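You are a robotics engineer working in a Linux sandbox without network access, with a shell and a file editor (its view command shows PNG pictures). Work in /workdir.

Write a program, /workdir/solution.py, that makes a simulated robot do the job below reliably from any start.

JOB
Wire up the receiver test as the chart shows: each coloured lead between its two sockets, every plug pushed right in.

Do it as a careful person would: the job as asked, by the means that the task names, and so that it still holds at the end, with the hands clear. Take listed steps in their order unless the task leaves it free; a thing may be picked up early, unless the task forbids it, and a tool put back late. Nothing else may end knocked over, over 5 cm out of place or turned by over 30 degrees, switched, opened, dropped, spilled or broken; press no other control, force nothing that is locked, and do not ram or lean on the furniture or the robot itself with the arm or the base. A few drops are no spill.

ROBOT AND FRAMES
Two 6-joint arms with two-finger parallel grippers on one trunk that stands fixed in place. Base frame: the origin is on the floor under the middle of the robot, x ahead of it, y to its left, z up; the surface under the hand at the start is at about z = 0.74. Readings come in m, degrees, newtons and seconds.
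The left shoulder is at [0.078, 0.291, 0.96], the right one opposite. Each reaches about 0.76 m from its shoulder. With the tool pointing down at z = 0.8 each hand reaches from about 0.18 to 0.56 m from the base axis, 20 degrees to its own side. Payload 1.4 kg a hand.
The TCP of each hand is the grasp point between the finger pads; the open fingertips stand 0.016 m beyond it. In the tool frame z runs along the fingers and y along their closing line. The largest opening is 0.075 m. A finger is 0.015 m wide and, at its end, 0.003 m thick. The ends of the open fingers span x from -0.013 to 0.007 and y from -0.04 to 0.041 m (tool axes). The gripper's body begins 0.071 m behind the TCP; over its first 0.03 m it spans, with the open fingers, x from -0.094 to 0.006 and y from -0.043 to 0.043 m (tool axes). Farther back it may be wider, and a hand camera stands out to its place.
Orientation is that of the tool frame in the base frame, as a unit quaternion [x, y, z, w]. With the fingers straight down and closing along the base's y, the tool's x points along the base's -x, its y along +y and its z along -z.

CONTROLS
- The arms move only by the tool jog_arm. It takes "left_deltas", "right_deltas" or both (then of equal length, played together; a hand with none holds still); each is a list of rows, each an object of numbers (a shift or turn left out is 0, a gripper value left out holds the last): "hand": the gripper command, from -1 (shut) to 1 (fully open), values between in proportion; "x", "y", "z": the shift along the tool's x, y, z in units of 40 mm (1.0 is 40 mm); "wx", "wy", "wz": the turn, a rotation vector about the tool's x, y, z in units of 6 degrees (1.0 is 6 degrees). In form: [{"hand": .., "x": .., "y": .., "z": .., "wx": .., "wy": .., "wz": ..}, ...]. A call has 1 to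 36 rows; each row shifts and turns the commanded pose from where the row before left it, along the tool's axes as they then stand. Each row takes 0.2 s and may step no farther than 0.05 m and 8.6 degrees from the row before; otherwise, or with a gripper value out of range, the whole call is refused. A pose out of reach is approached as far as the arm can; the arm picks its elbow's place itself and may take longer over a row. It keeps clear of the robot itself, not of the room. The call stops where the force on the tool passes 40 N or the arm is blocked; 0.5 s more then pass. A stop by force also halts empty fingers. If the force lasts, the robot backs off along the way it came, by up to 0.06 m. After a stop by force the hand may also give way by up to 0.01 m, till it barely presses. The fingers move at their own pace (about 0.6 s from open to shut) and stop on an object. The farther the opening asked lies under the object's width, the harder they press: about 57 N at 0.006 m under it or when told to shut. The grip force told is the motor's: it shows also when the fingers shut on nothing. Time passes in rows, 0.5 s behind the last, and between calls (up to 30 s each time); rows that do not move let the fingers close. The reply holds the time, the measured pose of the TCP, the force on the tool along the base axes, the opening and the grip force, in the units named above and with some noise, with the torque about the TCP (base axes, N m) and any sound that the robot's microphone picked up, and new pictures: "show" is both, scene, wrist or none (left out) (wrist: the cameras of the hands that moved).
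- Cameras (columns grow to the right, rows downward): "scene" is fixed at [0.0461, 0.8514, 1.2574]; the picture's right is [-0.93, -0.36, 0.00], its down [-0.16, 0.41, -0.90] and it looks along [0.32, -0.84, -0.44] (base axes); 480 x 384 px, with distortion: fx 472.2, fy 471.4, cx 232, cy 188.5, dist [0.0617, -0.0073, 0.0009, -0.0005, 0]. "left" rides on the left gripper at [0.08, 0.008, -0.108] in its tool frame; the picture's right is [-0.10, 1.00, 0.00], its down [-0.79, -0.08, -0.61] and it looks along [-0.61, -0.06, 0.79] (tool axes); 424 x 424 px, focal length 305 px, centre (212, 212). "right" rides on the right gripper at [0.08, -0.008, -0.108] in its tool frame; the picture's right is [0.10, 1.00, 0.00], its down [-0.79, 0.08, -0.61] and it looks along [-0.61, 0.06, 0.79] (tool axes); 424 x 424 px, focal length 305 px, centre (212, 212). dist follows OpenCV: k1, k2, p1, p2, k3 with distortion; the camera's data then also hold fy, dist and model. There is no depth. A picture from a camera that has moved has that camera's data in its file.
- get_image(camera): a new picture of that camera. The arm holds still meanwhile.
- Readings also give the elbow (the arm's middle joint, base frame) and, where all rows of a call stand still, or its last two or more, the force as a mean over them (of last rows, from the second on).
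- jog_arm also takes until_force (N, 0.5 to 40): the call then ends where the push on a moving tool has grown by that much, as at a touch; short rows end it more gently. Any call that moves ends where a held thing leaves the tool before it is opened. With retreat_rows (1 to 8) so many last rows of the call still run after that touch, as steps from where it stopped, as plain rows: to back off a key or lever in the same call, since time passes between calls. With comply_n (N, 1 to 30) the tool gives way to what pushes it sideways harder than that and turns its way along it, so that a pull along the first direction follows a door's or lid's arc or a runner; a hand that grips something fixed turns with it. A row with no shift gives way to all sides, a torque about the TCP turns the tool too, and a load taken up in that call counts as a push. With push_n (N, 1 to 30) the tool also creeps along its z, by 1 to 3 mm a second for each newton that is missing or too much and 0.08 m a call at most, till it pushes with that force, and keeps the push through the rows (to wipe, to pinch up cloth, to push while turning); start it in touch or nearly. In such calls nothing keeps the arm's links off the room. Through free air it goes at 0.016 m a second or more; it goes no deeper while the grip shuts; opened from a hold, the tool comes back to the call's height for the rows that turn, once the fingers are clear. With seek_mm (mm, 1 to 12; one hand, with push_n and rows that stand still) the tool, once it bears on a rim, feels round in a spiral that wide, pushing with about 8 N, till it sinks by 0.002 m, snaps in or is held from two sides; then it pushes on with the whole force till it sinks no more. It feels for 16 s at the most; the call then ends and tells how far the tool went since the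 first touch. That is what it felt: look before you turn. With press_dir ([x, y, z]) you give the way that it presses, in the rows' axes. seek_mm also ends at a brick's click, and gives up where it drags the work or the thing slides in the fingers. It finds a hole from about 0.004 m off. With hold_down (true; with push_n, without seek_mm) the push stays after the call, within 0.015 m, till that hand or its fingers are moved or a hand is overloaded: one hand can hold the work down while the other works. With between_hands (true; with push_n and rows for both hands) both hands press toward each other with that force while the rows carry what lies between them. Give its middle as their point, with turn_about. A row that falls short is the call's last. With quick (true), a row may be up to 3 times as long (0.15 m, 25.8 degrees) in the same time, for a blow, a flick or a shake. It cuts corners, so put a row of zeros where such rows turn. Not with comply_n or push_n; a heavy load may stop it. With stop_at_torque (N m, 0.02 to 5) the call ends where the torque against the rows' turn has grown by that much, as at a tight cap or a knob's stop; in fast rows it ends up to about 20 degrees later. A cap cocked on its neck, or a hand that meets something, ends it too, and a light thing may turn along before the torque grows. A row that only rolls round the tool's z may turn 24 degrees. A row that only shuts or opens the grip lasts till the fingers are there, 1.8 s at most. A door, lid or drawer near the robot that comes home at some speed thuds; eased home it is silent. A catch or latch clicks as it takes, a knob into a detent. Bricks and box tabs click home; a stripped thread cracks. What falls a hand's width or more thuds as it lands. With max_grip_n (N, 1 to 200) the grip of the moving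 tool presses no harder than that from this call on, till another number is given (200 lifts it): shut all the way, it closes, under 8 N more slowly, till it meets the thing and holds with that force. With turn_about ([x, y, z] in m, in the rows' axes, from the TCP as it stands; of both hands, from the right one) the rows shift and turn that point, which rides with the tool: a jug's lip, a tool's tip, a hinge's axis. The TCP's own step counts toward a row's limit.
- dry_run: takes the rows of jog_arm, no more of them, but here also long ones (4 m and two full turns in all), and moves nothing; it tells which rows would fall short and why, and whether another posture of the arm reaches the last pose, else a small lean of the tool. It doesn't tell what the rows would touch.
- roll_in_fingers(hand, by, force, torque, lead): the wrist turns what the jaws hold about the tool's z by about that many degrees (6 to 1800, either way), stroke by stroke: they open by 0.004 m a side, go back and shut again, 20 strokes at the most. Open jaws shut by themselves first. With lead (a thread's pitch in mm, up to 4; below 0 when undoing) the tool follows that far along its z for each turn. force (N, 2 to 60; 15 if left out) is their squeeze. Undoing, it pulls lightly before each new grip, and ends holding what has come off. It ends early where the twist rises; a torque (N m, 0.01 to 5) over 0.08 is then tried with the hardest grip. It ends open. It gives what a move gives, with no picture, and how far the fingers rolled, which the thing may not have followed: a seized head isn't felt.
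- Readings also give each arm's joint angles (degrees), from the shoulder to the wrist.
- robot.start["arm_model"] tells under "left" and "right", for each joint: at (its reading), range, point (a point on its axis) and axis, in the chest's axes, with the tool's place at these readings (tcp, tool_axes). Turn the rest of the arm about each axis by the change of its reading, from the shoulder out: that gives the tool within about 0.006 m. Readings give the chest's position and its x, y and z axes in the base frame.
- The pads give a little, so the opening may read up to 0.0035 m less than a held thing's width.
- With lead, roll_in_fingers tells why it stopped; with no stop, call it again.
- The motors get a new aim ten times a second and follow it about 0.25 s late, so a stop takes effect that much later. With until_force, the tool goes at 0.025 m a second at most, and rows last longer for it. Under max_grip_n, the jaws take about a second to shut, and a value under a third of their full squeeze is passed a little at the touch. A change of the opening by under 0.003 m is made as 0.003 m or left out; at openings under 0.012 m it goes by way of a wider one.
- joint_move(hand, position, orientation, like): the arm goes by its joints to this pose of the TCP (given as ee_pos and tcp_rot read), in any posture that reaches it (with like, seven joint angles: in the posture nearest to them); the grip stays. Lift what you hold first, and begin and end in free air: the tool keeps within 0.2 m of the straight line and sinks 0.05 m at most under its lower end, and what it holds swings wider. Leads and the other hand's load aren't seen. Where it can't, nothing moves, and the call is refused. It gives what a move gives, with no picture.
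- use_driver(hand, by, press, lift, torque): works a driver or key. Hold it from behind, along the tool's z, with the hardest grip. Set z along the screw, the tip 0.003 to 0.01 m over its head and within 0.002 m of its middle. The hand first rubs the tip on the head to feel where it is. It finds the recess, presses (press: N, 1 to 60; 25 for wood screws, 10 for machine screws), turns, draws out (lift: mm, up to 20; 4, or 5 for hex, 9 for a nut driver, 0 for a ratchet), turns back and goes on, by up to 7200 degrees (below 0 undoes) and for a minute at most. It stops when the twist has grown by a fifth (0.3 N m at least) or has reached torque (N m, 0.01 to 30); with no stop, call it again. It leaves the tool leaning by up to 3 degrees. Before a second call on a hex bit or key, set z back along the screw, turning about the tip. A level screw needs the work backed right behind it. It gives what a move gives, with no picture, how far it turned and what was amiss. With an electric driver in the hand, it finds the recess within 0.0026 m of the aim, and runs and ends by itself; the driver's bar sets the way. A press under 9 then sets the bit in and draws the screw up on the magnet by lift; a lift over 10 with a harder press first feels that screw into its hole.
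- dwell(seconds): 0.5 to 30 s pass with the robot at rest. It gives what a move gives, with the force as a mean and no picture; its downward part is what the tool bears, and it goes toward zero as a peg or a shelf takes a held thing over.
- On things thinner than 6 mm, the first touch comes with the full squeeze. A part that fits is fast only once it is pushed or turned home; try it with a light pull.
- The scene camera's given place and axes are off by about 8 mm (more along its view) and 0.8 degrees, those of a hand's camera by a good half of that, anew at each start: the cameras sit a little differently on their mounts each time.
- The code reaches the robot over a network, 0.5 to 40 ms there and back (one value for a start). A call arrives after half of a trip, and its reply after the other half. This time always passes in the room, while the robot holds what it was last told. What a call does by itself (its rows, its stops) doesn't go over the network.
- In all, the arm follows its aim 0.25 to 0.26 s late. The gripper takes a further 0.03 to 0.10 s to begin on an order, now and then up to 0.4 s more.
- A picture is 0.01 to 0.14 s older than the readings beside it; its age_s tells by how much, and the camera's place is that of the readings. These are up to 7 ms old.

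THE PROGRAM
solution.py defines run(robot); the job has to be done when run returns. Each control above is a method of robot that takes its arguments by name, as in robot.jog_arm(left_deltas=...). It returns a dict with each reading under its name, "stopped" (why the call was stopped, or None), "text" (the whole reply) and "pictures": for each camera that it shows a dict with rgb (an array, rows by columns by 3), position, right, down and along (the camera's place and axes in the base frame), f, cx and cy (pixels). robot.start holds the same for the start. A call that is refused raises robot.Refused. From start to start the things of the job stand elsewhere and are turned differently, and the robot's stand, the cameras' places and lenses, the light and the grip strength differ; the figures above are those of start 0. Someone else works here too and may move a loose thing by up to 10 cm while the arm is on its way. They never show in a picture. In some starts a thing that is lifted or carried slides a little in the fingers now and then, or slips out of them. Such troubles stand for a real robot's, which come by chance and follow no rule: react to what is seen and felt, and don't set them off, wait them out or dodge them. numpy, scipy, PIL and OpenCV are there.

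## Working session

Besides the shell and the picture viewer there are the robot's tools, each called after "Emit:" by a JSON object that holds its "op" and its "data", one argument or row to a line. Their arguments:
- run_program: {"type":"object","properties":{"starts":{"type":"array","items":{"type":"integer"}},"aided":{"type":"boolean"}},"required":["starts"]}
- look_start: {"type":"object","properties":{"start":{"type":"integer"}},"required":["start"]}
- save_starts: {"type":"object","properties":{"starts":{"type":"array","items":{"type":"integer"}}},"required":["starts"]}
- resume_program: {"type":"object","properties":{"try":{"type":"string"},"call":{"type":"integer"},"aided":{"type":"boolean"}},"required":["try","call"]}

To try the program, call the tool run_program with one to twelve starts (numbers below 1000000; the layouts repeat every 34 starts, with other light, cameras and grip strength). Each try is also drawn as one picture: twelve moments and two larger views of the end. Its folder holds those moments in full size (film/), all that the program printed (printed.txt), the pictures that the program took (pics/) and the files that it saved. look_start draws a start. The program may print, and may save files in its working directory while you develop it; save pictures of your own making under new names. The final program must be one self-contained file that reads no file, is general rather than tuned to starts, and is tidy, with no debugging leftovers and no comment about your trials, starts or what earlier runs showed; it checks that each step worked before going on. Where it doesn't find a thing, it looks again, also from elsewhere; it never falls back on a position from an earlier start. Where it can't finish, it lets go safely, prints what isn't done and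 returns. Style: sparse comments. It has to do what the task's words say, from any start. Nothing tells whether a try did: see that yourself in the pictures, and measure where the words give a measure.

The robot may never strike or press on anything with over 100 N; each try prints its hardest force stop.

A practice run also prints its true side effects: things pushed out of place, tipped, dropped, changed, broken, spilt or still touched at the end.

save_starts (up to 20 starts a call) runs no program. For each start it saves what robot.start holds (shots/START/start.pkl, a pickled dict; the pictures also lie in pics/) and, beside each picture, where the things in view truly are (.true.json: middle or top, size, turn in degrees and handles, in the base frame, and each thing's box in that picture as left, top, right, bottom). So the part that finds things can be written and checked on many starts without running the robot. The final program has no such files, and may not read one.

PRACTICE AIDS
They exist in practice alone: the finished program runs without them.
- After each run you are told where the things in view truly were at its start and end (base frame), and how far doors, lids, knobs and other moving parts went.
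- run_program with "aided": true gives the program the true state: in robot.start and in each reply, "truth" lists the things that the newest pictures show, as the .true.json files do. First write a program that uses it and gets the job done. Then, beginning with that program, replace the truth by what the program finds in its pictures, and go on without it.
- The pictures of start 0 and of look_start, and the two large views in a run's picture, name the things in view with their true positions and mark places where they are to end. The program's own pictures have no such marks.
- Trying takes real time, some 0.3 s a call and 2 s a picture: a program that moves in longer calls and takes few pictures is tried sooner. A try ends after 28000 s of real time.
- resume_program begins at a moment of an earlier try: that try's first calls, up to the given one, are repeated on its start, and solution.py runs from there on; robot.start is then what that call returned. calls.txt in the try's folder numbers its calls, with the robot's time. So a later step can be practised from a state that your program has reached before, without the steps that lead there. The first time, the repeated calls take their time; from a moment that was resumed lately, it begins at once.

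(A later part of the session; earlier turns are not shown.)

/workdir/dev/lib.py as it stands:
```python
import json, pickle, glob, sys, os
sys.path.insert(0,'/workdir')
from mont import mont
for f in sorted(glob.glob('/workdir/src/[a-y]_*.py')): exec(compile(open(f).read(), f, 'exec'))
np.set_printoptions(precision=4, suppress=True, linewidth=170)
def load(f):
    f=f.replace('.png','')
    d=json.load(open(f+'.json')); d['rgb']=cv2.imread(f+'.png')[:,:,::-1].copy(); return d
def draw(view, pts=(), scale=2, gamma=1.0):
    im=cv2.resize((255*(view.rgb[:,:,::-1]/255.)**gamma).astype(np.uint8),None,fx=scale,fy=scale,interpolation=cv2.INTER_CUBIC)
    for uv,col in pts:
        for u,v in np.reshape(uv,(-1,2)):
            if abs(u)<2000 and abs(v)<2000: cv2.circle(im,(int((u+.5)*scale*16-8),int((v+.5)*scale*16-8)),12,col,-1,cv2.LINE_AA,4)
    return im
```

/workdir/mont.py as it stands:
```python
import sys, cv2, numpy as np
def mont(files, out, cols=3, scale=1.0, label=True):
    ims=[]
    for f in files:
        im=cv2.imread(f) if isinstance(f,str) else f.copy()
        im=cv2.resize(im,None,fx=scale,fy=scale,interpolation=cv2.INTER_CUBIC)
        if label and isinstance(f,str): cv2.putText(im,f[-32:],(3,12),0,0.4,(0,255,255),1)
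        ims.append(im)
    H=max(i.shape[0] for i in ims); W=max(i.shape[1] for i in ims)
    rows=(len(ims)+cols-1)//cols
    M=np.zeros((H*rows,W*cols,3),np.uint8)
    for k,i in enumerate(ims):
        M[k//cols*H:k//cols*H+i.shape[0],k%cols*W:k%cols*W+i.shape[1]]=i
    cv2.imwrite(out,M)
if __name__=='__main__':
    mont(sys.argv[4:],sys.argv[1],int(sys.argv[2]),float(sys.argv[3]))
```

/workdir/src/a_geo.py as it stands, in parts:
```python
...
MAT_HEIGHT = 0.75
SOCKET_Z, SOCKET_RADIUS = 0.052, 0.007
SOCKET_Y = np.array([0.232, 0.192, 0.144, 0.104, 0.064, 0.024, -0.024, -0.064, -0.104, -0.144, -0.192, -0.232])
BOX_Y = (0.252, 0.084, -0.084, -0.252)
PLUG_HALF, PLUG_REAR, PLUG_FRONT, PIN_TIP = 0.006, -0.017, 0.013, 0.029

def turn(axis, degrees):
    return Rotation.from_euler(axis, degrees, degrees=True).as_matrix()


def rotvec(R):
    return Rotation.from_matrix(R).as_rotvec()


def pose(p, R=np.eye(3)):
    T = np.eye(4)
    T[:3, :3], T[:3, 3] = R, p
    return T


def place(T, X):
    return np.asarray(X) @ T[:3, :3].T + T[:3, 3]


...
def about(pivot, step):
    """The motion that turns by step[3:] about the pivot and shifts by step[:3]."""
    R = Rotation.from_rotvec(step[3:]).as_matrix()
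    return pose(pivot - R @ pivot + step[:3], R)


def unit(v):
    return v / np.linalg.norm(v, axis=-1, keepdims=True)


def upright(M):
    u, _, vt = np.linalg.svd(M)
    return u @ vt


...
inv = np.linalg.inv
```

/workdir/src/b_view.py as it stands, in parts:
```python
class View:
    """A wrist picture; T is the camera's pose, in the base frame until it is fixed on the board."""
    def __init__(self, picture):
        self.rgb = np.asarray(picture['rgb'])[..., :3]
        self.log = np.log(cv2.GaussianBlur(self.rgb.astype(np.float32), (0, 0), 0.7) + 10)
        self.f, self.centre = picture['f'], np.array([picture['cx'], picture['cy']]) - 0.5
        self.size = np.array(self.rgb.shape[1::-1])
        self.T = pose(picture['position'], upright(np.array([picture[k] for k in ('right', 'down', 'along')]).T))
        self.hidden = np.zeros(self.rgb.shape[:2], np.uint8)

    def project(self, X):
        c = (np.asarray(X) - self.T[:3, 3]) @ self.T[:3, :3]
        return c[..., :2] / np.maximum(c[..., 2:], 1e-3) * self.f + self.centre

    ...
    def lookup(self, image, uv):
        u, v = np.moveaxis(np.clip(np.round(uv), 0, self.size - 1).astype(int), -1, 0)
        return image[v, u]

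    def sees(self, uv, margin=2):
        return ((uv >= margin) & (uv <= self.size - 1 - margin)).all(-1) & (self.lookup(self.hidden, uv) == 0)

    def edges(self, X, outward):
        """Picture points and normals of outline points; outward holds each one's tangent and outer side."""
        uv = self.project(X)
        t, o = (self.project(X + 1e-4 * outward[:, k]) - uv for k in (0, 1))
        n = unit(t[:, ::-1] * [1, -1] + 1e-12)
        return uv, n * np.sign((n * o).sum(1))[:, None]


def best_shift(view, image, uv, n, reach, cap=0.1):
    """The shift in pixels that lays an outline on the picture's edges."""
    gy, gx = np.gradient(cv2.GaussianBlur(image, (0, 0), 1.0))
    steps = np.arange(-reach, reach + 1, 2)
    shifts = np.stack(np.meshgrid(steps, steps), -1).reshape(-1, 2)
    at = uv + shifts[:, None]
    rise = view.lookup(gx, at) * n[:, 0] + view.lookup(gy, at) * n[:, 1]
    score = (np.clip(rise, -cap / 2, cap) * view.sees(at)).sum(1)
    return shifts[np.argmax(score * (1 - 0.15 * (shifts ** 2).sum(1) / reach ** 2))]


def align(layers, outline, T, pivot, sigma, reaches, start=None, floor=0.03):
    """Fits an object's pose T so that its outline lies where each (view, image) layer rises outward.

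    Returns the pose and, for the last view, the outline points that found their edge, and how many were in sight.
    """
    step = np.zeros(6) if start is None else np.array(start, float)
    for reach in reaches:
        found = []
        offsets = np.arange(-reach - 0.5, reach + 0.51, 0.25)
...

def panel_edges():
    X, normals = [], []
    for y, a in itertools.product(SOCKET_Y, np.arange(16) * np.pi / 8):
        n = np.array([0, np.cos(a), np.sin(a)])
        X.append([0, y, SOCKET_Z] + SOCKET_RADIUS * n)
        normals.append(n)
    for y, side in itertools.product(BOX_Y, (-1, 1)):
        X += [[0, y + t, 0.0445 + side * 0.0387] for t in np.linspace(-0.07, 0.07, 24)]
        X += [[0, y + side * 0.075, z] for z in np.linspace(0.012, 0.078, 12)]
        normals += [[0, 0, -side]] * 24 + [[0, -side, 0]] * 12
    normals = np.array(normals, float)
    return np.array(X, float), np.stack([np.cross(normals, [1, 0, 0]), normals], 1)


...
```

View /workdir/v/a.png

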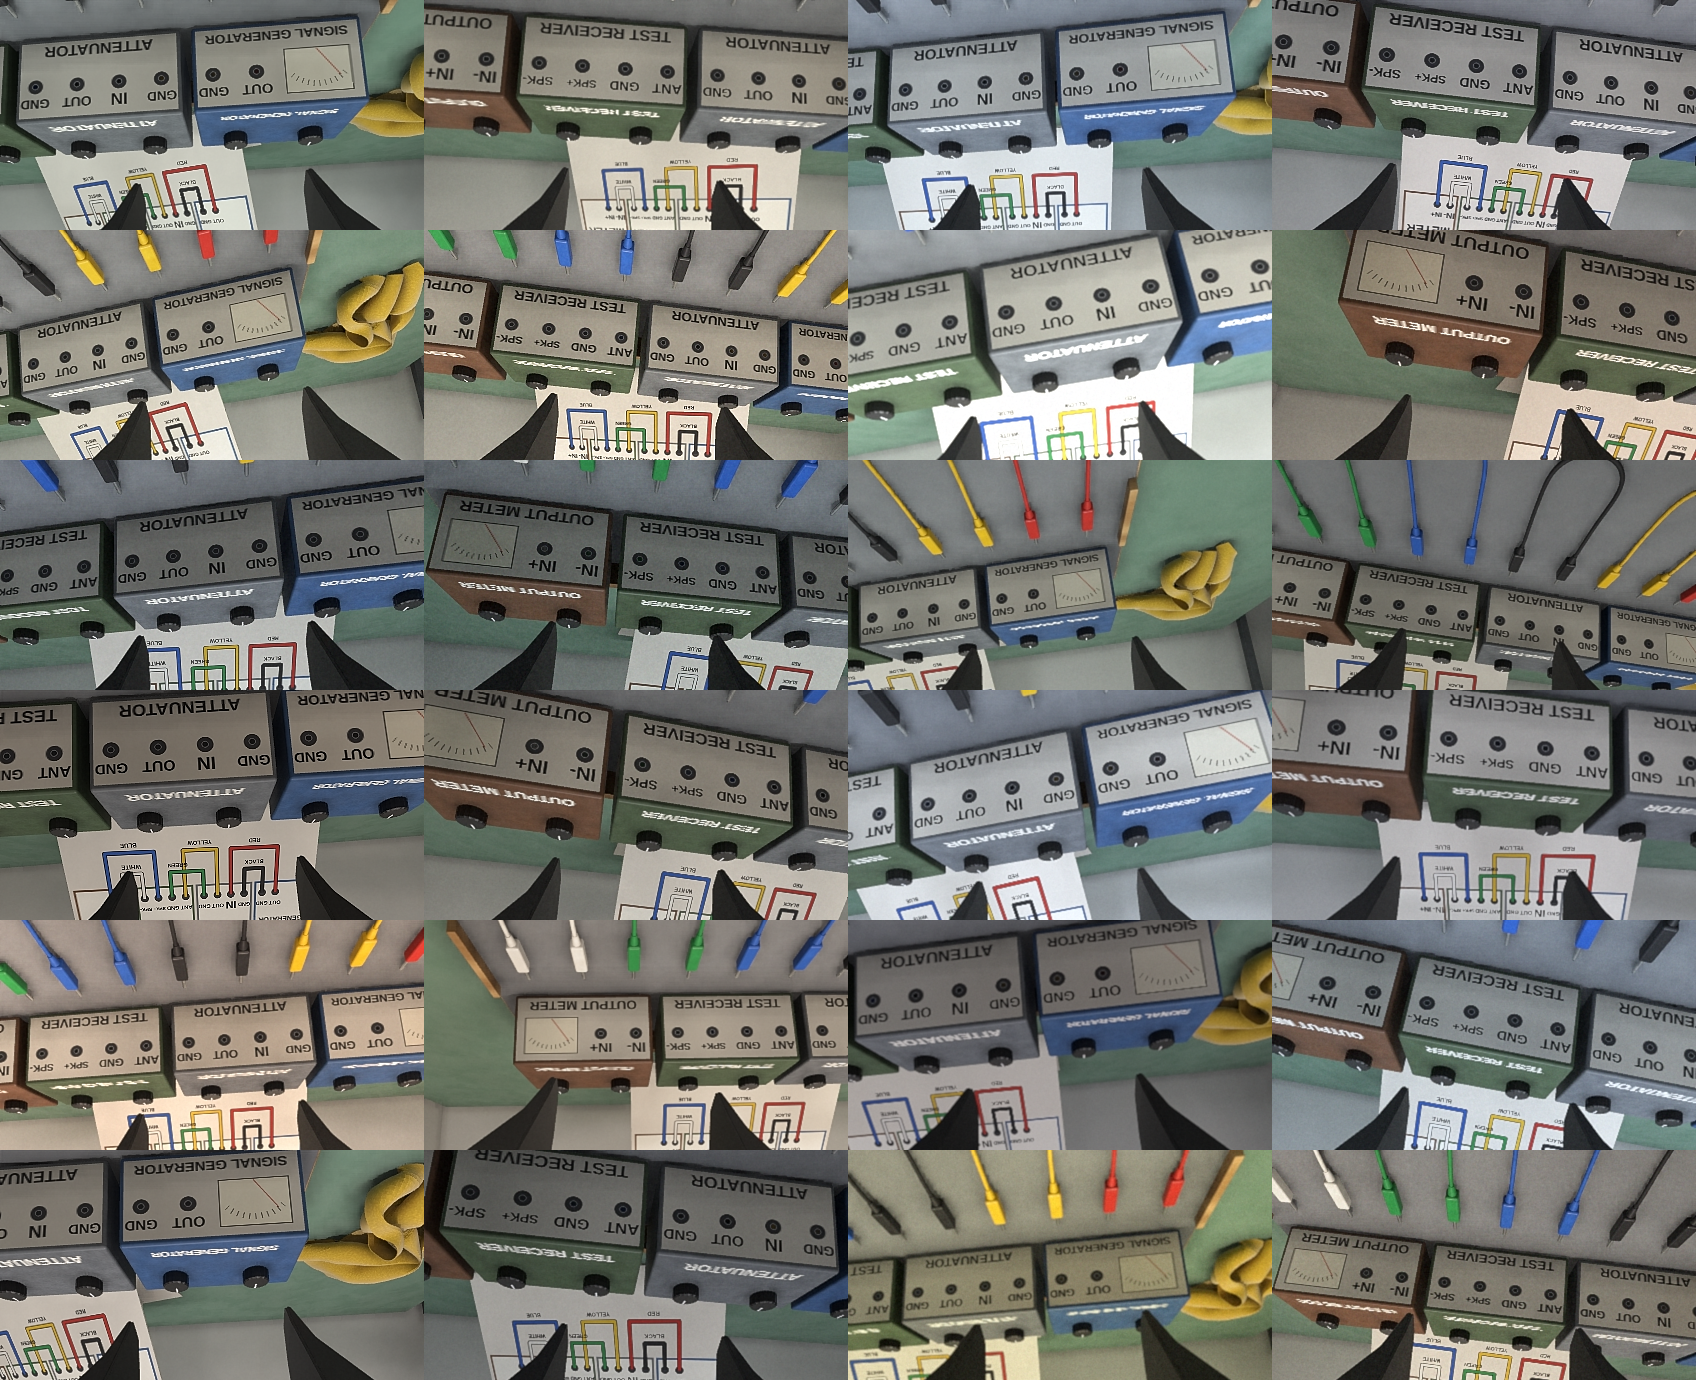

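```bash
cd /workdir; python3 - <<'E'
s=open('src/b_view.py').read()
s=s[:s.index('def panel_edges')].rstrip()+'\n'
open('src/b_view.py','w').write(s)
E
cat > src/c_panel.py <<'E'


def rigid(X, outward):
    return lambda view, T: (place(T, X), outward @ T[:3, :3].T)


def panel_edges():
    X, normals = [], []
    for y, a in itertools.product(SOCKET_Y, np.arange(16) * np.pi / 8):
        n = np.array([0, np.cos(a), np.sin(a)])
        X.append([0, y, SOCKET_Z] + SOCKET_RADIUS * n)
        normals.append(n)
    for y, side in itertools.product(BOX_Y, (-1, 1)):
        X += [[0, y + t, 0.0445 + side * 0.0387] for t in np.linspace(-0.07, 0.07, 24)]
        X += [[0, y + side * 0.075, z] for z in np.linspace(0.012, 0.078, 12)]
        normals += [[0, 0, -side]] * 24 + [[0, -side, 0]] * 12
    normals = np.array(normals, float)
    return np.array(X, float), np.stack([np.cross(normals, [1, 0, 0]), normals], 1)


PANEL = panel_edges()
SOCKETS = np.c_[np.zeros(12), SOCKET_Y, np.full(12, SOCKET_Z)]


def round_spots(view, smallest, largest):
    """Middles of the dark round spots in a picture."""
    grey = view.log.mean(-1)
    dark = (grey < cv2.morphologyEx(grey, cv2.MORPH_CLOSE, np.ones((largest, largest))) - 0.35).astype(np.uint8)
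    spots = []
    for contour in cv2.findContours(dark, cv2.RETR_LIST, cv2.CHAIN_APPROX_NONE)[0]:
        if len(contour) >= 2 * smallest and cv2.contourArea(contour, True) < 0:
            middle, (a, b), _ = cv2.fitEllipse(contour)
            if smallest < a and b < min(largest, 2 * a) and abs(cv2.contourArea(contour) / (np.pi * a * b / 4) - 1) < 0.06:
                spots.append(middle)
    return np.array(spots).reshape(-1, 2)


def search_board(view):
    """The board's pose from a picture alone, or None."""
    spots = round_spots(view, 6, 27)
    guesses = []
    for (a, b), yaw in itertools.product(itertools.permutations(spots, 2), (-9, -3, 3, 9)):
        R = turn('z', yaw)
        rays = np.c_[(np.array([a, b]) - view.centre) / view.f, [1, 1]] @ view.T[:3, :3].T @ R
        rays /= rays[:, :1]
        span = rays[0] - rays[1]
        if span[1] < 4 * abs(span[2]):
            continue
        lean = R @ turn('x', np.degrees(np.arctan2(span[2], span[1])))
        for i, j in itertools.combinations(range(12), 2):
            p = view.T[:3, 3] + R @ rays[0] * (SOCKET_Y[i] - SOCKET_Y[j]) / np.linalg.norm(span) - lean @ SOCKETS[i]
            if abs(p[2] - MAT_HEIGHT) < 0.06:
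                uv = view.project(place(pose(p, lean), SOCKETS))
                miss = np.linalg.norm(uv[view.sees(uv, 8), None] - spots, axis=2).min(1)
                guesses.append(((1.5 * np.exp(-(miss / 4) ** 2) - 0.5).sum(), pose(p, lean)))
    fits = [align([(view, view.log[..., 0])], rigid(*PANEL), T, T[:3, 3], [0.02] * 3 + [0.08] * 3, (5, 4, 3, 2, 1.5))
            for _, T in sorted(guesses, key=lambda g: -g[0])[:12]]
    fits = [(len(found) - 0.6 * seen, T) for T, found, seen in fits if len(found) > max(60, 0.7 * seen)]
    return max(fits, key=lambda f: f[0])[1] if fits else None


def finger_edges(gap):
    X, outward = [], []
    for side in (-1, 1):
        corners = (FINGER + [0, gap / 2, 0]) * [1, side, 1]
        for a, b, n in zip(corners, corners[1:], (9, 8, 3, 2, 12, 12)):
            X += [a + (b - a) * t for t in (np.arange(n) + 0.7) / (n + 0.4)]
            outward += [[unit(b - a), side * np.cross(unit(b - a), [-0.5, 0, 0.86])]] * n
    return np.array(X), np.array(outward)


def find_mount(views, given):
    """The camera's true pose on the tool, from the outlines of the fingers; or None."""
    layers = [(view, view.log.mean(-1)) for view in views]
    for view in views:
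        view.T = given
    fits = []
    for depth in np.arange(-0.016, 0.017, 0.004):
        X, outward = finger_edges(views[0].gap)
        shift = best_shift(*layers[0], *views[0].edges(X + depth * given[:3, 2], outward), 44)
        start = np.r_[given[:3, :3] @ np.r_[shift / views[0].f * 0.13, depth], 0, 0, 0]
        fits.append(align(layers, lambda view, T: rigid(*finger_edges(view.gap))(view, T), np.eye(4), given[:3, 3],
                          [0.01] * 3 + [0.008] * 3, (6, 4, 3, 2, 1.5), start, floor=0.1))
    T, found, seen = max(fits, key=lambda f: len(f[1]))
    return inv(T) @ given if len(found) > 0.7 * seen else None
E
python3 - <<'E'
s=open('/workdir/src/a_geo.py').read()
s=s.replace("PLUG_HALF, PLUG_REAR","""FINGER = np.array([[-46, 2.2, -30], [-16.5, 0, 1.8], [-4.3, 0, 15.3], [6.7, 0, 16], [6.7, 2.6, 16], [6.5, 7.6, -10.6],
                   [6.7, 19.6, -40]]) / 1000
PLUG_HALF, PLUG_REAR""")
open('/workdir/src/a_geo.py','w').write(s)
E
cd dev; cat > t8.py <<'E'
exec(open('lib.py').read())
import time
def tool(r,side): return pose(r[side+'_ee_pos'],Rotation.from_quat(r[side+'_tcp_rot']).as_matrix())
V,C,names,Ms=pickle.load(open('fing.pkl','rb')); k=0; res={}
for f in sorted(glob.glob('../runs/016_start*/data.pkl')):
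    D=pickle.load(open(f,'rb'))
    for side in ('left','right'):
        os_=[o for o in D['out'] if o['side']==side]
        vs=[View(o['pic']) for o in os_]
        for v,o in zip(vs,os_): v.gap=o['r'][side+'_finger_gap']
        t0=time.time(); B=search_board(vs[0]); t1=time.time()
        M=find_mount([vs[1],vs[4]],Ms[k]); t2=time.time()
        Mref=inv(about(Ms[k][:3,3],C[k]))@Ms[k]
        M1=find_mount([vs[0]],Ms[k])
        print(f[8:20],side,len(round_spots(vs[0],6,27)),None if B is None else ((B[:3,3]-D['O'])*1000).round(1),None if B is None else Rotation.from_matrix(B[:3,:3]@turn('z',-D['yaw'])).as_rotvec(degrees=True).round(1),'%.1f %.1f'%(t1-t0,t2-t1),[None if m is None else ((m@inv(Mref))[:3,3]*1000).round(2) for m in (M,M1)])
        res[f,side]=(B,Mref,Ms[k]); k+=1
pickle.dump(res,open('t8.pkl','wb'))
E
python3 t8.py
```

```text
016_start1/d left 9 [ -6.3  14.2 -13.8] [1.  1.4 0.2] 0.4 0.6 [array([-0.02, -0.01,  0.23]), array([-0.11,  0.07,  0.15])]
016_start1/d right 12 [ -2.   -0.8 -20.7] [-1.5  3.3  2.2] 0.6 0.5 [array([-0.  ,  0.01,  0.37]), array([-0.02, -0.01,  0.46])]
016_start12/ left 11 [ -2.6  18.7 -14.4] [1.8 1.2 2.2] 0.5 0.5 [array([-0.01, -0.05,  0.27]), array([-0.04, -0.16,  0.17])]
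016_start12/ right 14 [-12.8 -10.6 -15. ] [ 0.1  2.1 -0.7] 0.7 0.6 [array([-0.06, -0.  ,  0.23]), array([-0.06, -0.05,  0.17])]
016_start14/ left 8 [-0.9 -5.2  2.1] [-4.5  1.5  2.2] 0.4 0.5 [array([-0.01, -0.03,  0.27]), array([-0.01, -0.03,  0.09])]
016_start14/ right 15 [ -5.  -11.8 -13.5] [ 0.4  0.8 -3.1] 0.8 0.6 [array([-0.01,  0.01,  0.14]), array([-0.  ,  0.07,  0.13])]
016_start18/ left 12 None None 0.6 0.5 [array([-0.13, -0.03,  0.34]), array([-0.17, -0.09,  0.5 ])]
016_start18/ right 7 [-3.9 14.8  7.8] [ 2.1 -0.5  0.9] 0.3 0.6 [array([-0.03,  0.  ,  0.23]), array([-0.14, -0.08,  0.22])]
016_start21/ left 15 [ 5.9 12.3  3.5] [ 0.5 -1.9  2. ] 0.7 0.5 [array([-0.01, -0.  ,  0.32]), array([ 0.  , -0.08,  0.27])]
016_start21/ right 9 [13.9  0.5  8.2] [-0.1 -3.4 -1.3] 0.4 0.6 [array([-0.07, -0.01,  0.42]), array([-0.09, -0.02,  0.34])]
016_start25/ left 7 [ -3.1 -21.4  18.8] [-3.4 -0.5  0.3] 0.4 0.5 [array([-0.01,  0.01,  0.25]), array([-0.14,  0.09,  0.39])]
016_start25/ right 13 [18.1 -1.7 19.2] [ 2.1 -3.3 -3.3] 0.7 0.6 [array([0.06, 0.01, 0.35]), array([-0.04,  0.03,  0.29])]
016_start3/d left 11 [-15.4   8.8 -15.8] [ 0.3  2.6 -0.6] 0.5 0.5 [array([ 0.  , -0.02,  0.18]), array([-0.05, -0.08,  0.23])]
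016_start3/d right 8 [7.5 5.8 6.6] [ 1.1 -1.4 -1.5] 0.4 0.6 [array([ 0.02, -0.03,  0.34]), array([-0.06, -0.13,  0.38])]
016_start30/ left 10 [ 17.1 -11.3  18.7] [-3.8 -1.3  4.4] 0.5 0.6 [array([-0.09, -0.04,  0.37]), array([-0.07, -0.03,  0.3 ])]
016_start30/ right 9 None None 0.4 0.6 [array([ 0.05, -0.02,  0.21]), array([ 0.02, -0.03,  0.29])]
016_start33/ left 13 [-1.9 -3.9  0.4] [ 0.6  0.6 -2.5] 0.6 0.5 [array([0.04, 0.  , 0.25]), array([-0.01,  0.  ,  0.29])]
016_start33/ right 8 [ -2.4 -15.2 -26.7] [-5.2  0.5  1.5] 0.4 0.6 [array([0.04, 0.02, 0.35]), array([-0.01,  0.03,  0.38])]
016_start5/d left 8 None None 0.4 0.5 [array([0.04, 0.  , 0.24]), array([-0.01, -0.  ,  0.33])]
016_start5/d right 11 [-1.4 29.4 19.3] [ 5.8 -2.  -0.9] 0.5 0.6 [None, array([0.02, 0.06, 0.3 ])]
016_start7/d left 6 [  0.7  -3.2 -12.2] [ 0.7 -0.4 -0.9] 0.3 0.5 [array([ 0.04, -0.  ,  0.23]), array([-0.01,  0.07,  0.47])]
016_start7/d right 12 [4.8 3.5 0.3] [-0.5 -0.6 -0.1] 0.5 0.6 [array([-0.03, -0.03,  0.22]), array([-0.13, -0.05,  0.42])]
016_start9/d left 7 None None 0.4 0.5 [array([-0.09,  0.03,  0.24]), array([-0.19,  0.09,  0.29])]
016_start9/d right 12 [-2.7 31.2 21.6] [ 2.2 -3.5  1.5] 0.6 0.6 [array([ 0.01, -0.01,  0.23]), array([-0.1 ,  0.03,  0.31])]
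```

```bash
cd /workdir/dev; sed -i 's/view.log\[..., 0\])\], rigid(\*PANEL)/view.log.min(-1))], rigid(*PANEL)/; s/max(60, 0.7 \* seen)/max(60, 0.5 * seen)/' ../src/c_panel.py; cat > t9.py <<'E'
exec(open('lib.py').read())
ims=[]
for f in sorted(glob.glob('../runs/016_start*/data.pkl')):
    D=pickle.load(open(f,'rb'))
    for o in D['out'][:2]:
        v=View(o['pic']); B=search_board(v)
        if B is None: print(f,o['side'],None); continue
        T,g,n=align([(v,v.log.min(-1))],rigid(*PANEL),B,B[:3,3],[.02]*3+[.08]*3,(1.5,))
        print(f[8:20],o['side'],len(g),n,round(len(g)/n,2),((B[:3,3]-D['O'])*1000).round(1))
        if len(g)/n<.8: ims.append(draw(v,[(v.project(place(T,PANEL[0])),(0,0,255)),(v.project(place(T,g)),(0,255,0))],2)[:300])
mont(ims[:8],'../v/a.png',2)
E
python3 t9.py
```

```text
016_start1/d left 228 244 0.93 [ -6.3  14.2 -13.9]
016_start1/d right 238 321 0.74 [ -1.8  -0.8 -20.9]
016_start12/ left 226 275 0.82 [ -2.6  18.7 -14.3]
016_start12/ right 268 279 0.96 [ -16.3 -178.6  -15.3]
016_start14/ left 239 254 0.94 [-0.9 -5.2  2.1]
016_start14/ right 386 391 0.99 [ -4.9 -11.8 -13.6]
016_start18/ left 180 265 0.68 [  2.6 145.2  -1.4]
016_start18/ right 169 184 0.92 [-3.5 14.8  7.4]
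016_start21/ left 300 303 0.99 [ 5.9 12.3  3.5]
016_start21/ right 282 291 0.97 [13.9  0.5  8.1]
016_start25/ left 177 240 0.74 [ -3.  -21.4  18.7]
016_start25/ right 345 423 0.82 [18.3 -1.5 19.1]
016_start3/d left 253 254 1.0 [-15.4   8.7 -15.8]
016_start3/d right 226 255 0.89 [7.5 5.7 6.5]
016_start30/ left 186 271 0.69 [ 17.1 -11.3  18.7]
016_start30/ right 162 243 0.67 [-14.5  -7.8  -9.9]
016_start33/ left 296 373 0.79 [-1.9 -3.8  0.3]
016_start33/ right 217 282 0.77 [ -2.5 -15.2 -26.6]
016_start5/d left 150 227 0.66 [-21.5  -7.2 -16.2]
016_start5/d right 207 299 0.69 [-1.1 29.4 19. ]
016_start7/d left 164 169 0.97 [  0.7  -3.2 -12.2]
016_start7/d right 206 263 0.78 [4.8 3.4 0.2]
016_start9/d left 195 289 0.67 [ 2.8 -9.1 10.5]
016_start9/d right 275 345 0.8 [-2.5 31.4 21.5]
```

View /workdir/v/a.png

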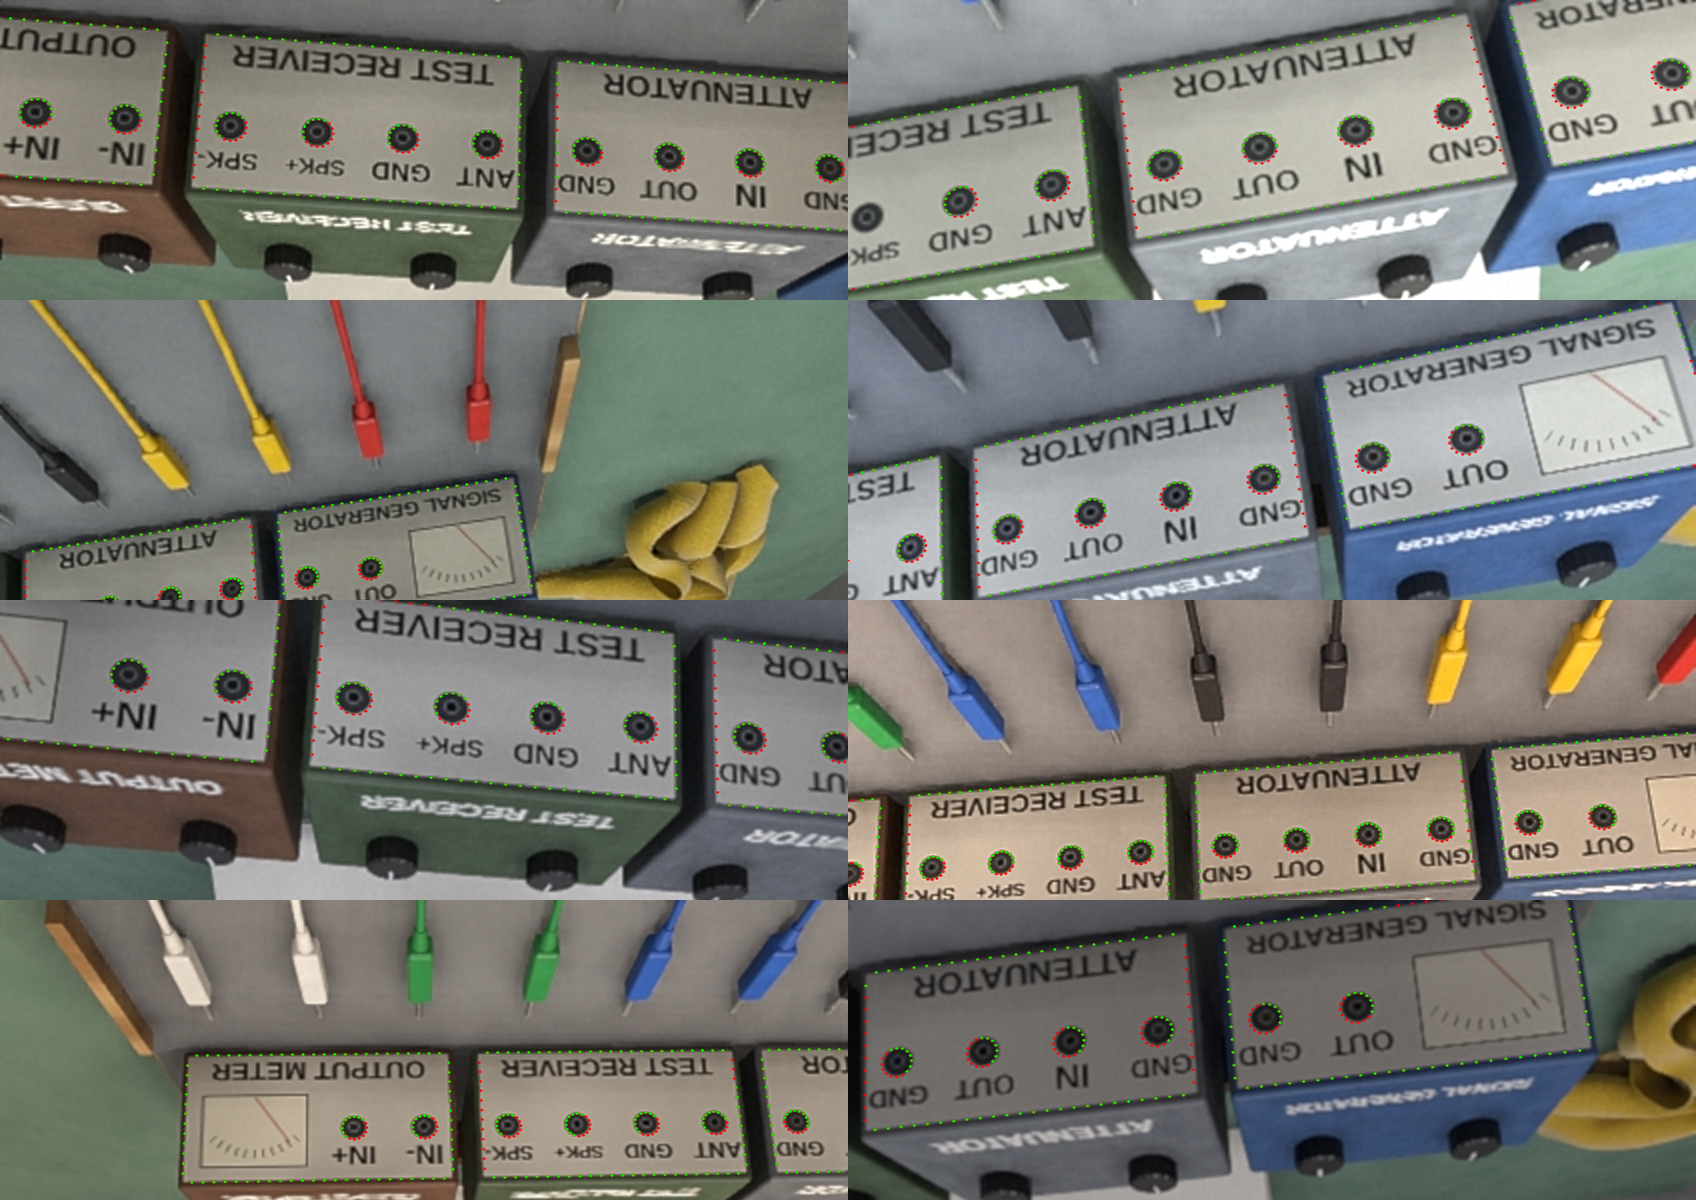

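```bash
cd /workdir; python3 - <<'E'
s=open('src/b_view.py').read()
s=s.replace("""        self.log = np.log(cv2.GaussianBlur(self.rgb.astype(np.float32), (0, 0), 0.7) + 10)
""","""        self.smooth = cv2.GaussianBlur(self.rgb.astype(np.float32), (0, 0), 0.7) + 10
        self.log = np.log(self.smooth)
""")
s=s.replace("gy, gx = np.gradient(cv2.GaussianBlur(image, (0, 0), 1.0))","gy, gx = np.gradient(np.log(cv2.GaussianBlur(image, (0, 0), 1.0)))")
a=s.index("def align")
s=s[:a]+'''def align(layers, outline, T, pivot, sigma, reaches, start=(0,) * 6, floor=0.03):
    """Fits an object's pose T so that its outline lies where each (view, image) layer rises outward.

    Returns the pose and, for the last view, the outline points that found their edge, and how many were in sight.
    """
    step, firmness = np.r_[start, 0.0], 1 / np.square(np.r_[sigma, 0.1])
    for reach in reaches:
        found = []
        offsets = np.arange(-reach - 0.5, reach + 0.51, 0.25)
        moved = about(pivot, step[:6]) @ T
        for view, image in layers:
            X, outward = outline(view, moved)
            uv, n = view.edges(X, outward)
            seen = view.sees(uv, reach + 1)
            X, uv, n = X[seen], uv[seen], n[seen]
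            at = uv[:, None] + n[:, None] * offsets[:, None]
            profile = map_coordinates(image, [at[..., 1], at[..., 0]], order=3, mode='nearest', prefilter=False)
            rise = 4 * np.gradient(profile, axis=1) / profile.mean(1, keepdims=True)
            peak = (rise * (1 - 0.3 * (reach > 2) * (offsets / reach) ** 2)).argmax(1)
            good = (peak > 0) & (peak < len(offsets) - 1) & (rise.max(1) > floor)
            found.append((view, place(inv(moved), X[good]), (uv + n * offsets[peak][:, None])[good], n[good]))
        for _ in range(3):
            H, b = np.diag(firmness), -step * firmness
            for view, local, target, n in found:
                X = place(about(pivot, step[:6]) @ T, local)
                c = (X - view.T[:3, 3]) @ view.T[:3, :3]
                g = np.c_[n, -(n * c[:, :2]).sum(1) / c[:, 2]] * (view.f / c[:, 2:]) @ view.T[:3, :3].T
                J = np.c_[g, np.cross(X - pivot - step[:3], g), np.ones(len(X))]
                miss = ((target - view.project(X)) * n).sum(1) - step[6]
                weight = 1 / (1 + (3.5 * miss / reach) ** 2) ** 2
                H, b = H + J.T @ (J * weight[:, None]), b + J.T @ (weight * miss)
            step = step + np.linalg.solve(H, b)
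    return about(pivot, step[:6]) @ T, local[np.abs(miss) < 0.7], int(seen.sum())
'''
open('src/b_view.py','w').write(s)
s=open('src/c_panel.py').read()
s=s.replace("view.log.min(-1))]","view.smooth.min(-1))]").replace("(view, view.log.mean(-1)) for","(view, view.smooth.mean(-1)) for")
open('src/c_panel.py','w').write(s)
E
cd dev; cat > t9.py <<'E'
exec(open('lib.py').read())
ims=[]; E=[]; cols=[[],[],[],[]]
for f in sorted(glob.glob('../runs/016_start*/data.pkl')):
    D=pickle.load(open(f,'rb'))
    for o in D['out'][:2]:
        v=View(o['pic']); B=search_board(v)
        if B is None: print(f,o['side'],None); continue
        T,g,n=align([(v,v.smooth.min(-1))],rigid(*PANEL),B,B[:3,3],[.02]*3+[.08]*3,(1.5,))
        print(f[8:20],o['side'],len(g),n,round(len(g)/n,2),((B[:3,3]-D['O'])*1000).round(1))
        if abs(B[1,3]-D['O'][1])>.1: continue
        uv,nn=v.edges(*rigid(*PANEL)(v,T)); off=np.arange(-3,3.01,.1); at=uv[:,None]+nn[:,None]*off[:,None]
        pr=map_coordinates(v.smooth.min(-1),[at[...,1],at[...,0]],order=3,mode='nearest'); e=off[np.gradient(pr,axis=1).argmax(1)]
        sc=((v.project(place(T,PANEL[0]+.001*PANEL[1][:,1]))-uv)*nn).sum(1)
        E.append(np.where(v.sees(uv,5),e/sc,np.nan))
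        for k,y in enumerate(BOX_Y):
            uv=v.project(place(T,[[.012,y+t,.088] for t in np.linspace(-.06,.06,13)])); up=v.project(place(T,[[0,y+t,.036] for t in np.linspace(-.06,.06,13)])); m=v.sees(uv)&v.sees(up)
            if m.sum()>3:
                c=np.median(v.lookup(v.log,uv[m])-v.lookup(v.log,up[m]),0); cols[k].append([c[0]-c[1],c[2]-c[1]])
E=np.array(E); print(np.nanmedian(E[:,:192].reshape(-1,16),0)); M=E[:,192:].reshape(len(E),4,2,36); print(np.nanmedian(M[...,:24],(0,3)),np.nanmedian(M[...,24:],(0,3)))
for c in cols: print(np.mean(c,0),np.std(c,0),np.min(c,0),np.max(c,0))
E
python3 t9.py
```

```text
016_start1/d left 242 244 0.99 [ -6.   14.2 -14.1]
016_start1/d right 321 321 1.0 [ -1.2  -1.1 -21.1]
016_start12/ left 274 275 1.0 [ -2.5  18.8 -14.3]
016_start12/ right 305 305 1.0 [-12.3 -10.7 -15.4]
016_start14/ left 246 253 0.97 [-0.9 -5.3  2.2]
016_start14/ right 391 391 1.0 [ -4.5 -11.8 -13.7]
016_start18/ left 276 276 1.0 [  0.8 -22.   15.1]
016_start18/ right 184 184 1.0 [-3.5 14.8  7.5]
016_start21/ left 302 303 1.0 [ 6.3 12.3  3.4]
016_start21/ right 287 291 0.99 [14.4  0.5  8. ]
016_start25/ left 236 240 0.98 [ -2.1 -21.4  18.3]
016_start25/ right 411 423 0.97 [18.4 -1.5 19.4]
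016_start3/d left 254 254 1.0 [-15.2   8.7 -15.9]
016_start3/d right 252 254 0.99 [7.8 5.7 6.4]
016_start30/ left 269 271 0.99 [ 16.5 -11.   19.5]
016_start30/ right 245 245 1.0 [-13.6  -8.  -10.5]
016_start33/ left 368 370 0.99 [-1.4 -3.7  0.3]
016_start33/ right 282 282 1.0 [ -2.5 -15.5 -26.4]
016_start5/d left 223 228 0.98 [-20.8  -6.8 -16.5]
016_start5/d right 298 298 1.0 [-0.6 29.  19. ]
016_start7/d left 169 169 1.0 [  0.6  -3.2 -12.2]
016_start7/d right 260 264 0.98 [ 5.4  3.5 -0.2]
016_start9/d left 279 286 0.98 [ 1.9 -8.8 11.6]
016_start9/d right 342 343 1.0 [-2.5 31.1 21.7]
[ 0.     -0.1079 -0.1703 -0.2123 -0.2347 -0.2216 -0.1907 -0.1097 -0.0781  0.      0.      0.      0.      0.      0.      0.    ]
[[-0.1035 -0.192 ]
 [ 0.     -0.1371]
 [ 0.     -0.1939]
 [ 0.     -0.1695]] [[-0.2361 -0.1079]
 [-0.1691 -0.1791]
 [-0.1737 -0.1898]
 [-0.1142 -0.1171]]
[-0.1     0.1788] [0.027  0.0247] [-0.1418  0.1418] [-0.0553  0.227 ]
[-0.0214  0.0422] [0.0088 0.0125] [-0.0388  0.0169] [-0.0084  0.0669]
[-0.0436 -0.0159] [0.02   0.0231] [-0.0917 -0.0466] [-0.015   0.0386]
[0.0577 0.003 ] [0.0305 0.027 ] [-0.0033 -0.0276] [0.0977 0.0623]
```

```bash
cd /workdir/dev; for x in .004 .028; do sed "s/\[\[.012,y+t,.088\]/[[$x,y+t,.088]/" t9.py > /tmp/t9b.py; python3 /tmp/t9b.py | tail -4; done
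```

```text
[-0.2784  0.3593] [0.0254 0.0194] [-0.3071  0.3297] [-0.2246  0.3879]
[-0.0416  0.0762] [0.0069 0.0107] [-0.0542  0.0555] [-0.0288  0.0925]
[-0.1432 -0.1445] [0.0182 0.0142] [-0.176  -0.1641] [-0.1081 -0.1117]
[ 0.2386 -0.1154] [0.0165 0.0125] [ 0.2119 -0.1454] [ 0.2715 -0.0912]
[-0.2866  0.3664] [0.0131 0.0132] [-0.308   0.3421] [-0.2581  0.3878]
[-0.0419  0.0794] [0.0085 0.0104] [-0.0587  0.0515] [-0.0243  0.0986]
[-0.1483 -0.1602] [0.0156 0.011 ] [-0.1783 -0.18  ] [-0.1166 -0.1358]
[ 0.2433 -0.1303] [0.0144 0.0206] [ 0.2237 -0.1548] [ 0.2692 -0.0853]
```

```bash
cd /workdir; python3 - <<'E'
s=open('src/c_panel.py').read()
s=s.replace("""    fits = [align([(view, view.smooth.min(-1))], rigid(*PANEL), T, T[:3, 3], [0.02] * 3 + [0.08] * 3, (5, 4, 3, 2, 1.5))
            for _, T in sorted(guesses, key=lambda g: -g[0])[:12]]
    fits = [(len(found) - 0.6 * seen, T) for T, found, seen in fits if len(found) > max(60, 0.7 * seen)]
    return max(fits, key=lambda f: f[0])[1] if fits else None
""","""    for _, T in sorted(guesses, key=lambda g: -g[0])[:30]:
        T, found, seen = align([(view, view.smooth.min(-1))], rigid(*PANEL), T, T[:3, 3], [0.02] * 3 + [0.08] * 3,
                               (5, 4, 3, 2, 1.5))
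        if len(found) > max(100, 0.75 * seen) and boxes_in_order(view, T):
            return T
    return None


def track_board(view, guess):
    \"\"\"The board's pose near a guess, or None.\"\"\"
    image, fits = view.smooth.min(-1), []
    X, outward = rigid(*PANEL)(view, guess)
    uv, n = view.edges(X, outward)
    near = view.sees(uv, -10)
    if near.sum() < 40:
        return None
    pivot = X[near].mean(0)
    scale = (pivot - view.T[:3, 3]) @ view.T[:3, 2] / view.f
    for depth, roll in itertools.product((0, -0.008, 0.008), (0, -0.03, 0.03)):
        start = np.r_[depth * view.T[:3, 2], roll * view.T[:3, 2]]
        shift = best_shift(view, image, *view.edges(place(about(pivot, start), X[near]), outward[near]), 24)
        start[:3] += view.T[:3, :2] @ shift * scale
        T, found, seen = align([(view, image)], rigid(*PANEL), guess, pivot, [0.008] * 3 + [0.03] * 3,
                               (6, 4, 3, 2, 1.5), start)
        fits.append((len(found), seen, T))
        if len(found) > 0.7 * seen:
            break
    count, seen, T = max(fits, key=lambda f: f[0])
    return T if count > max(40, 0.4 * seen) else None
""")
s=s.replace("def search_board","""def boxes_in_order(view, board):
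    for k, y in enumerate(BOX_Y):
        top, face = (view.project(place(board, [[x, y + t, z] for t in np.linspace(-0.06, 0.06, 13)]))
                     for x, z in ((0.004, BOX_TOP), (0, 0.036)))
        seen = view.sees(top) & view.sees(face)
        if seen.sum() > 4:
            r, g, b = np.median(view.lookup(view.log, top[seen]) - view.lookup(view.log, face[seen]), 0)
            if np.linalg.norm(BOX_TINTS - [r - g, b - g], axis=1).argmin() != k:
                return False
    return True


def search_board""")
s+='''

def finger_mask(view, tool, gap):
    mask = np.zeros_like(view.hidden)
    outline = np.r_[FINGER, [[0.007, 0.036, -0.06], [-0.046, 0.036, -0.06]]] + [0, gap / 2, 0]
    for side in (-1, 1):
        uv = view.project(place(tool, outline * [1, side, 1]))
        cv2.fillPoly(mask, [np.round(uv).astype(np.int32)], 1)
        mask[int(uv[0, 1]) - 10:] = 1
    return cv2.dilate(mask, np.ones((5, 5)))
'''
open('src/c_panel.py','w').write(s)
s=open('src/a_geo.py').read()
s=s.replace("BOX_Y = (0.252, 0.084, -0.084, -0.252)\n","BOX_Y, BOX_TOP = (0.252, 0.084, -0.084, -0.252), 0.088\nBOX_TINTS = np.array([[-0.28, 0.36], [-0.04, 0.08], [-0.15, -0.15], [0.24, -0.12]])\n")
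open('src/a_geo.py','w').write(s)
E
cat > src/f_kin.py <<'E'


class Chain:
    """One arm's kinematics."""
    JOINTS = [0, 1, 3, 4, 5, 6]

    def __init__(self, model, chest):
        self.zero = np.radians(model['at'])[self.JOINTS]
        self.points = place(chest, np.array(model['point'])[self.JOINTS])
        self.axes = unit(np.array(model['axis'])[self.JOINTS]) @ chest[:3, :3].T
        self.tool = chest @ pose(model['tcp'], upright(np.array(model['tool_axes']).T))

    def forward(self, q):
        T, axes, points = np.eye(4), [], []
        for axis, point, angle in zip(self.axes, self.points, q - self.zero):
            axes.append(T[:3, :3] @ axis)
            points.append(place(T, point))
            T = T @ about(point, np.r_[0, 0, 0, axis * angle])
        T = T @ self.tool
        return T, np.c_[np.cross(axes, T[:3, 3] - points), axes].T

    def solve(self, goal, q):
        for _ in range(20):
            T, J = self.forward(q)
            miss = np.r_[goal[:3, 3] - T[:3, 3], rotvec(goal[:3, :3] @ T[:3, :3].T)]
            if np.abs(miss).max() < 1e-6:
                break
            step = np.linalg.solve(J.T @ J + 1e-7 * np.eye(6), J.T @ miss)
            q = q + step * min(1, 0.4 / np.abs(step).max())
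        return q
E
cd dev; cat > t10.py <<'E'
exec(open('lib.py').read())
import time
from scipy.optimize import least_squares
def tool(r,side): return pose(r[side+'_ee_pos'],Rotation.from_quat(r[side+'_tcp_rot']).as_matrix())
V,C,names,Ms=pickle.load(open('fing.pkl','rb')); k=0; res=[]
for f in sorted(glob.glob('../runs/016_start*/data.pkl')):
    D=pickle.load(open(f,'rb'))
    for side in ('left','right'):
        os_=[o for o in D['out'] if o['side']==side]
        vs=[View(o['pic']) for o in os_]
        for v,o in zip(vs,os_): v.gap=o['r'][side+'_finger_gap']
        B=search_board(vs[0]); G=Ms[k]; k+=1
        v0=View(os_[0]['pic']); v0.gap=vs[0].gap; M=find_mount([v0],G)
        K=Chain(D['model'][side],pose([0,0,.96])); rec=[]
        for v,o in zip(vs,os_):
            if o['tag']=='chart': continue
            Tt=v.T@inv(M); v.hidden=finger_mask(v,Tt,v.gap); t0=time.time()
            T=track_board(v,B)
            if T is None: print('LOST',f,side,o['tag']); continue
            _,g,n=align([(v,v.smooth.min(-1))],rigid(*PANEL),T,T[:3,3],[.02]*3+[.08]*3,(1.5,))
            Tr=v.T@inv(G); q=K.solve(Tr,np.radians(o['r'][side+'_joint angles'])[K.JOINTS])
            v.T=inv(T)@v.T
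            rec.append(dict(tag=o['tag'],q=q,read=Tr,true=inv(T)@Tt,view=v,frac=len(g)/n,t=time.time()-t0))
        Bt=pose(D['O'],turn('z',D['yaw']))
        def r(d,R=rec,Bt=Bt):
            out=[]
            for a in R:
                P=K.forward(a['q']+d)[0]; Q=Bt@a['true']; out.append(np.r_[(Q[:3,3]-P[:3,3])*1000,np.degrees(rotvec(Q[:3,:3]@P[:3,:3].T))])
            return np.array(out)
        s=least_squares(lambda d:(r(d)*[1,1,1,3,3,3]).ravel(),np.zeros(6))
        print(f[8:20],side,'frac',[round(a['frac'],2) for a in rec],'d',np.degrees(s.x).round(1)); 
        if k<=8: print(np.c_[r(np.zeros(6)),r(s.x)].round(1))
        res.append(dict(f=f,side=side,rec=rec,M=M,G=G,Bt=Bt,model=D['model'][side]))
pickle.dump(res,open('t10.pkl','wb'))
E
python3 t10.py
```

```text
Traceback (most recent call last):
  File "/workdir/dev/t10.py", line 18, in <module>
    T=track_board(v,B)
      ^^^^^^^^^^^
NameError: name 'track_board' is not defined. Did you mean: 'search_board'?
```

```bash
cd /workdir; grep -n "fits = " -A4 src/c_panel.py | head -20
```

```text
68:    fits = [align([(view, view.smooth.min(-1))], rigid(*PANEL), T, T[:3, 3], [0.02] * 3 + [0.08] * 3, (5, 4, 3, 2, 1.5))
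69-            for _, T in sorted(guesses, key=lambda g: -g[0])[:12]]
70:    fits = [(len(found) - 0.6 * seen, T) for T, found, seen in fits if len(found) > max(60, 0.5 * seen)]
71-    return max(fits, key=lambda f: f[0])[1] if fits else None
72-
73-
74-def finger_edges(gap):
--
89:    fits = []
90-    for depth in np.arange(-0.016, 0.017, 0.004):
91-        X, outward = finger_edges(views[0].gap)
92-        shift = best_shift(*layers[0], *views[0].edges(X + depth * given[:3, 2], outward), 44)
93-        start = np.r_[given[:3, :3] @ np.r_[shift / views[0].f * 0.13, depth], 0, 0, 0]
```

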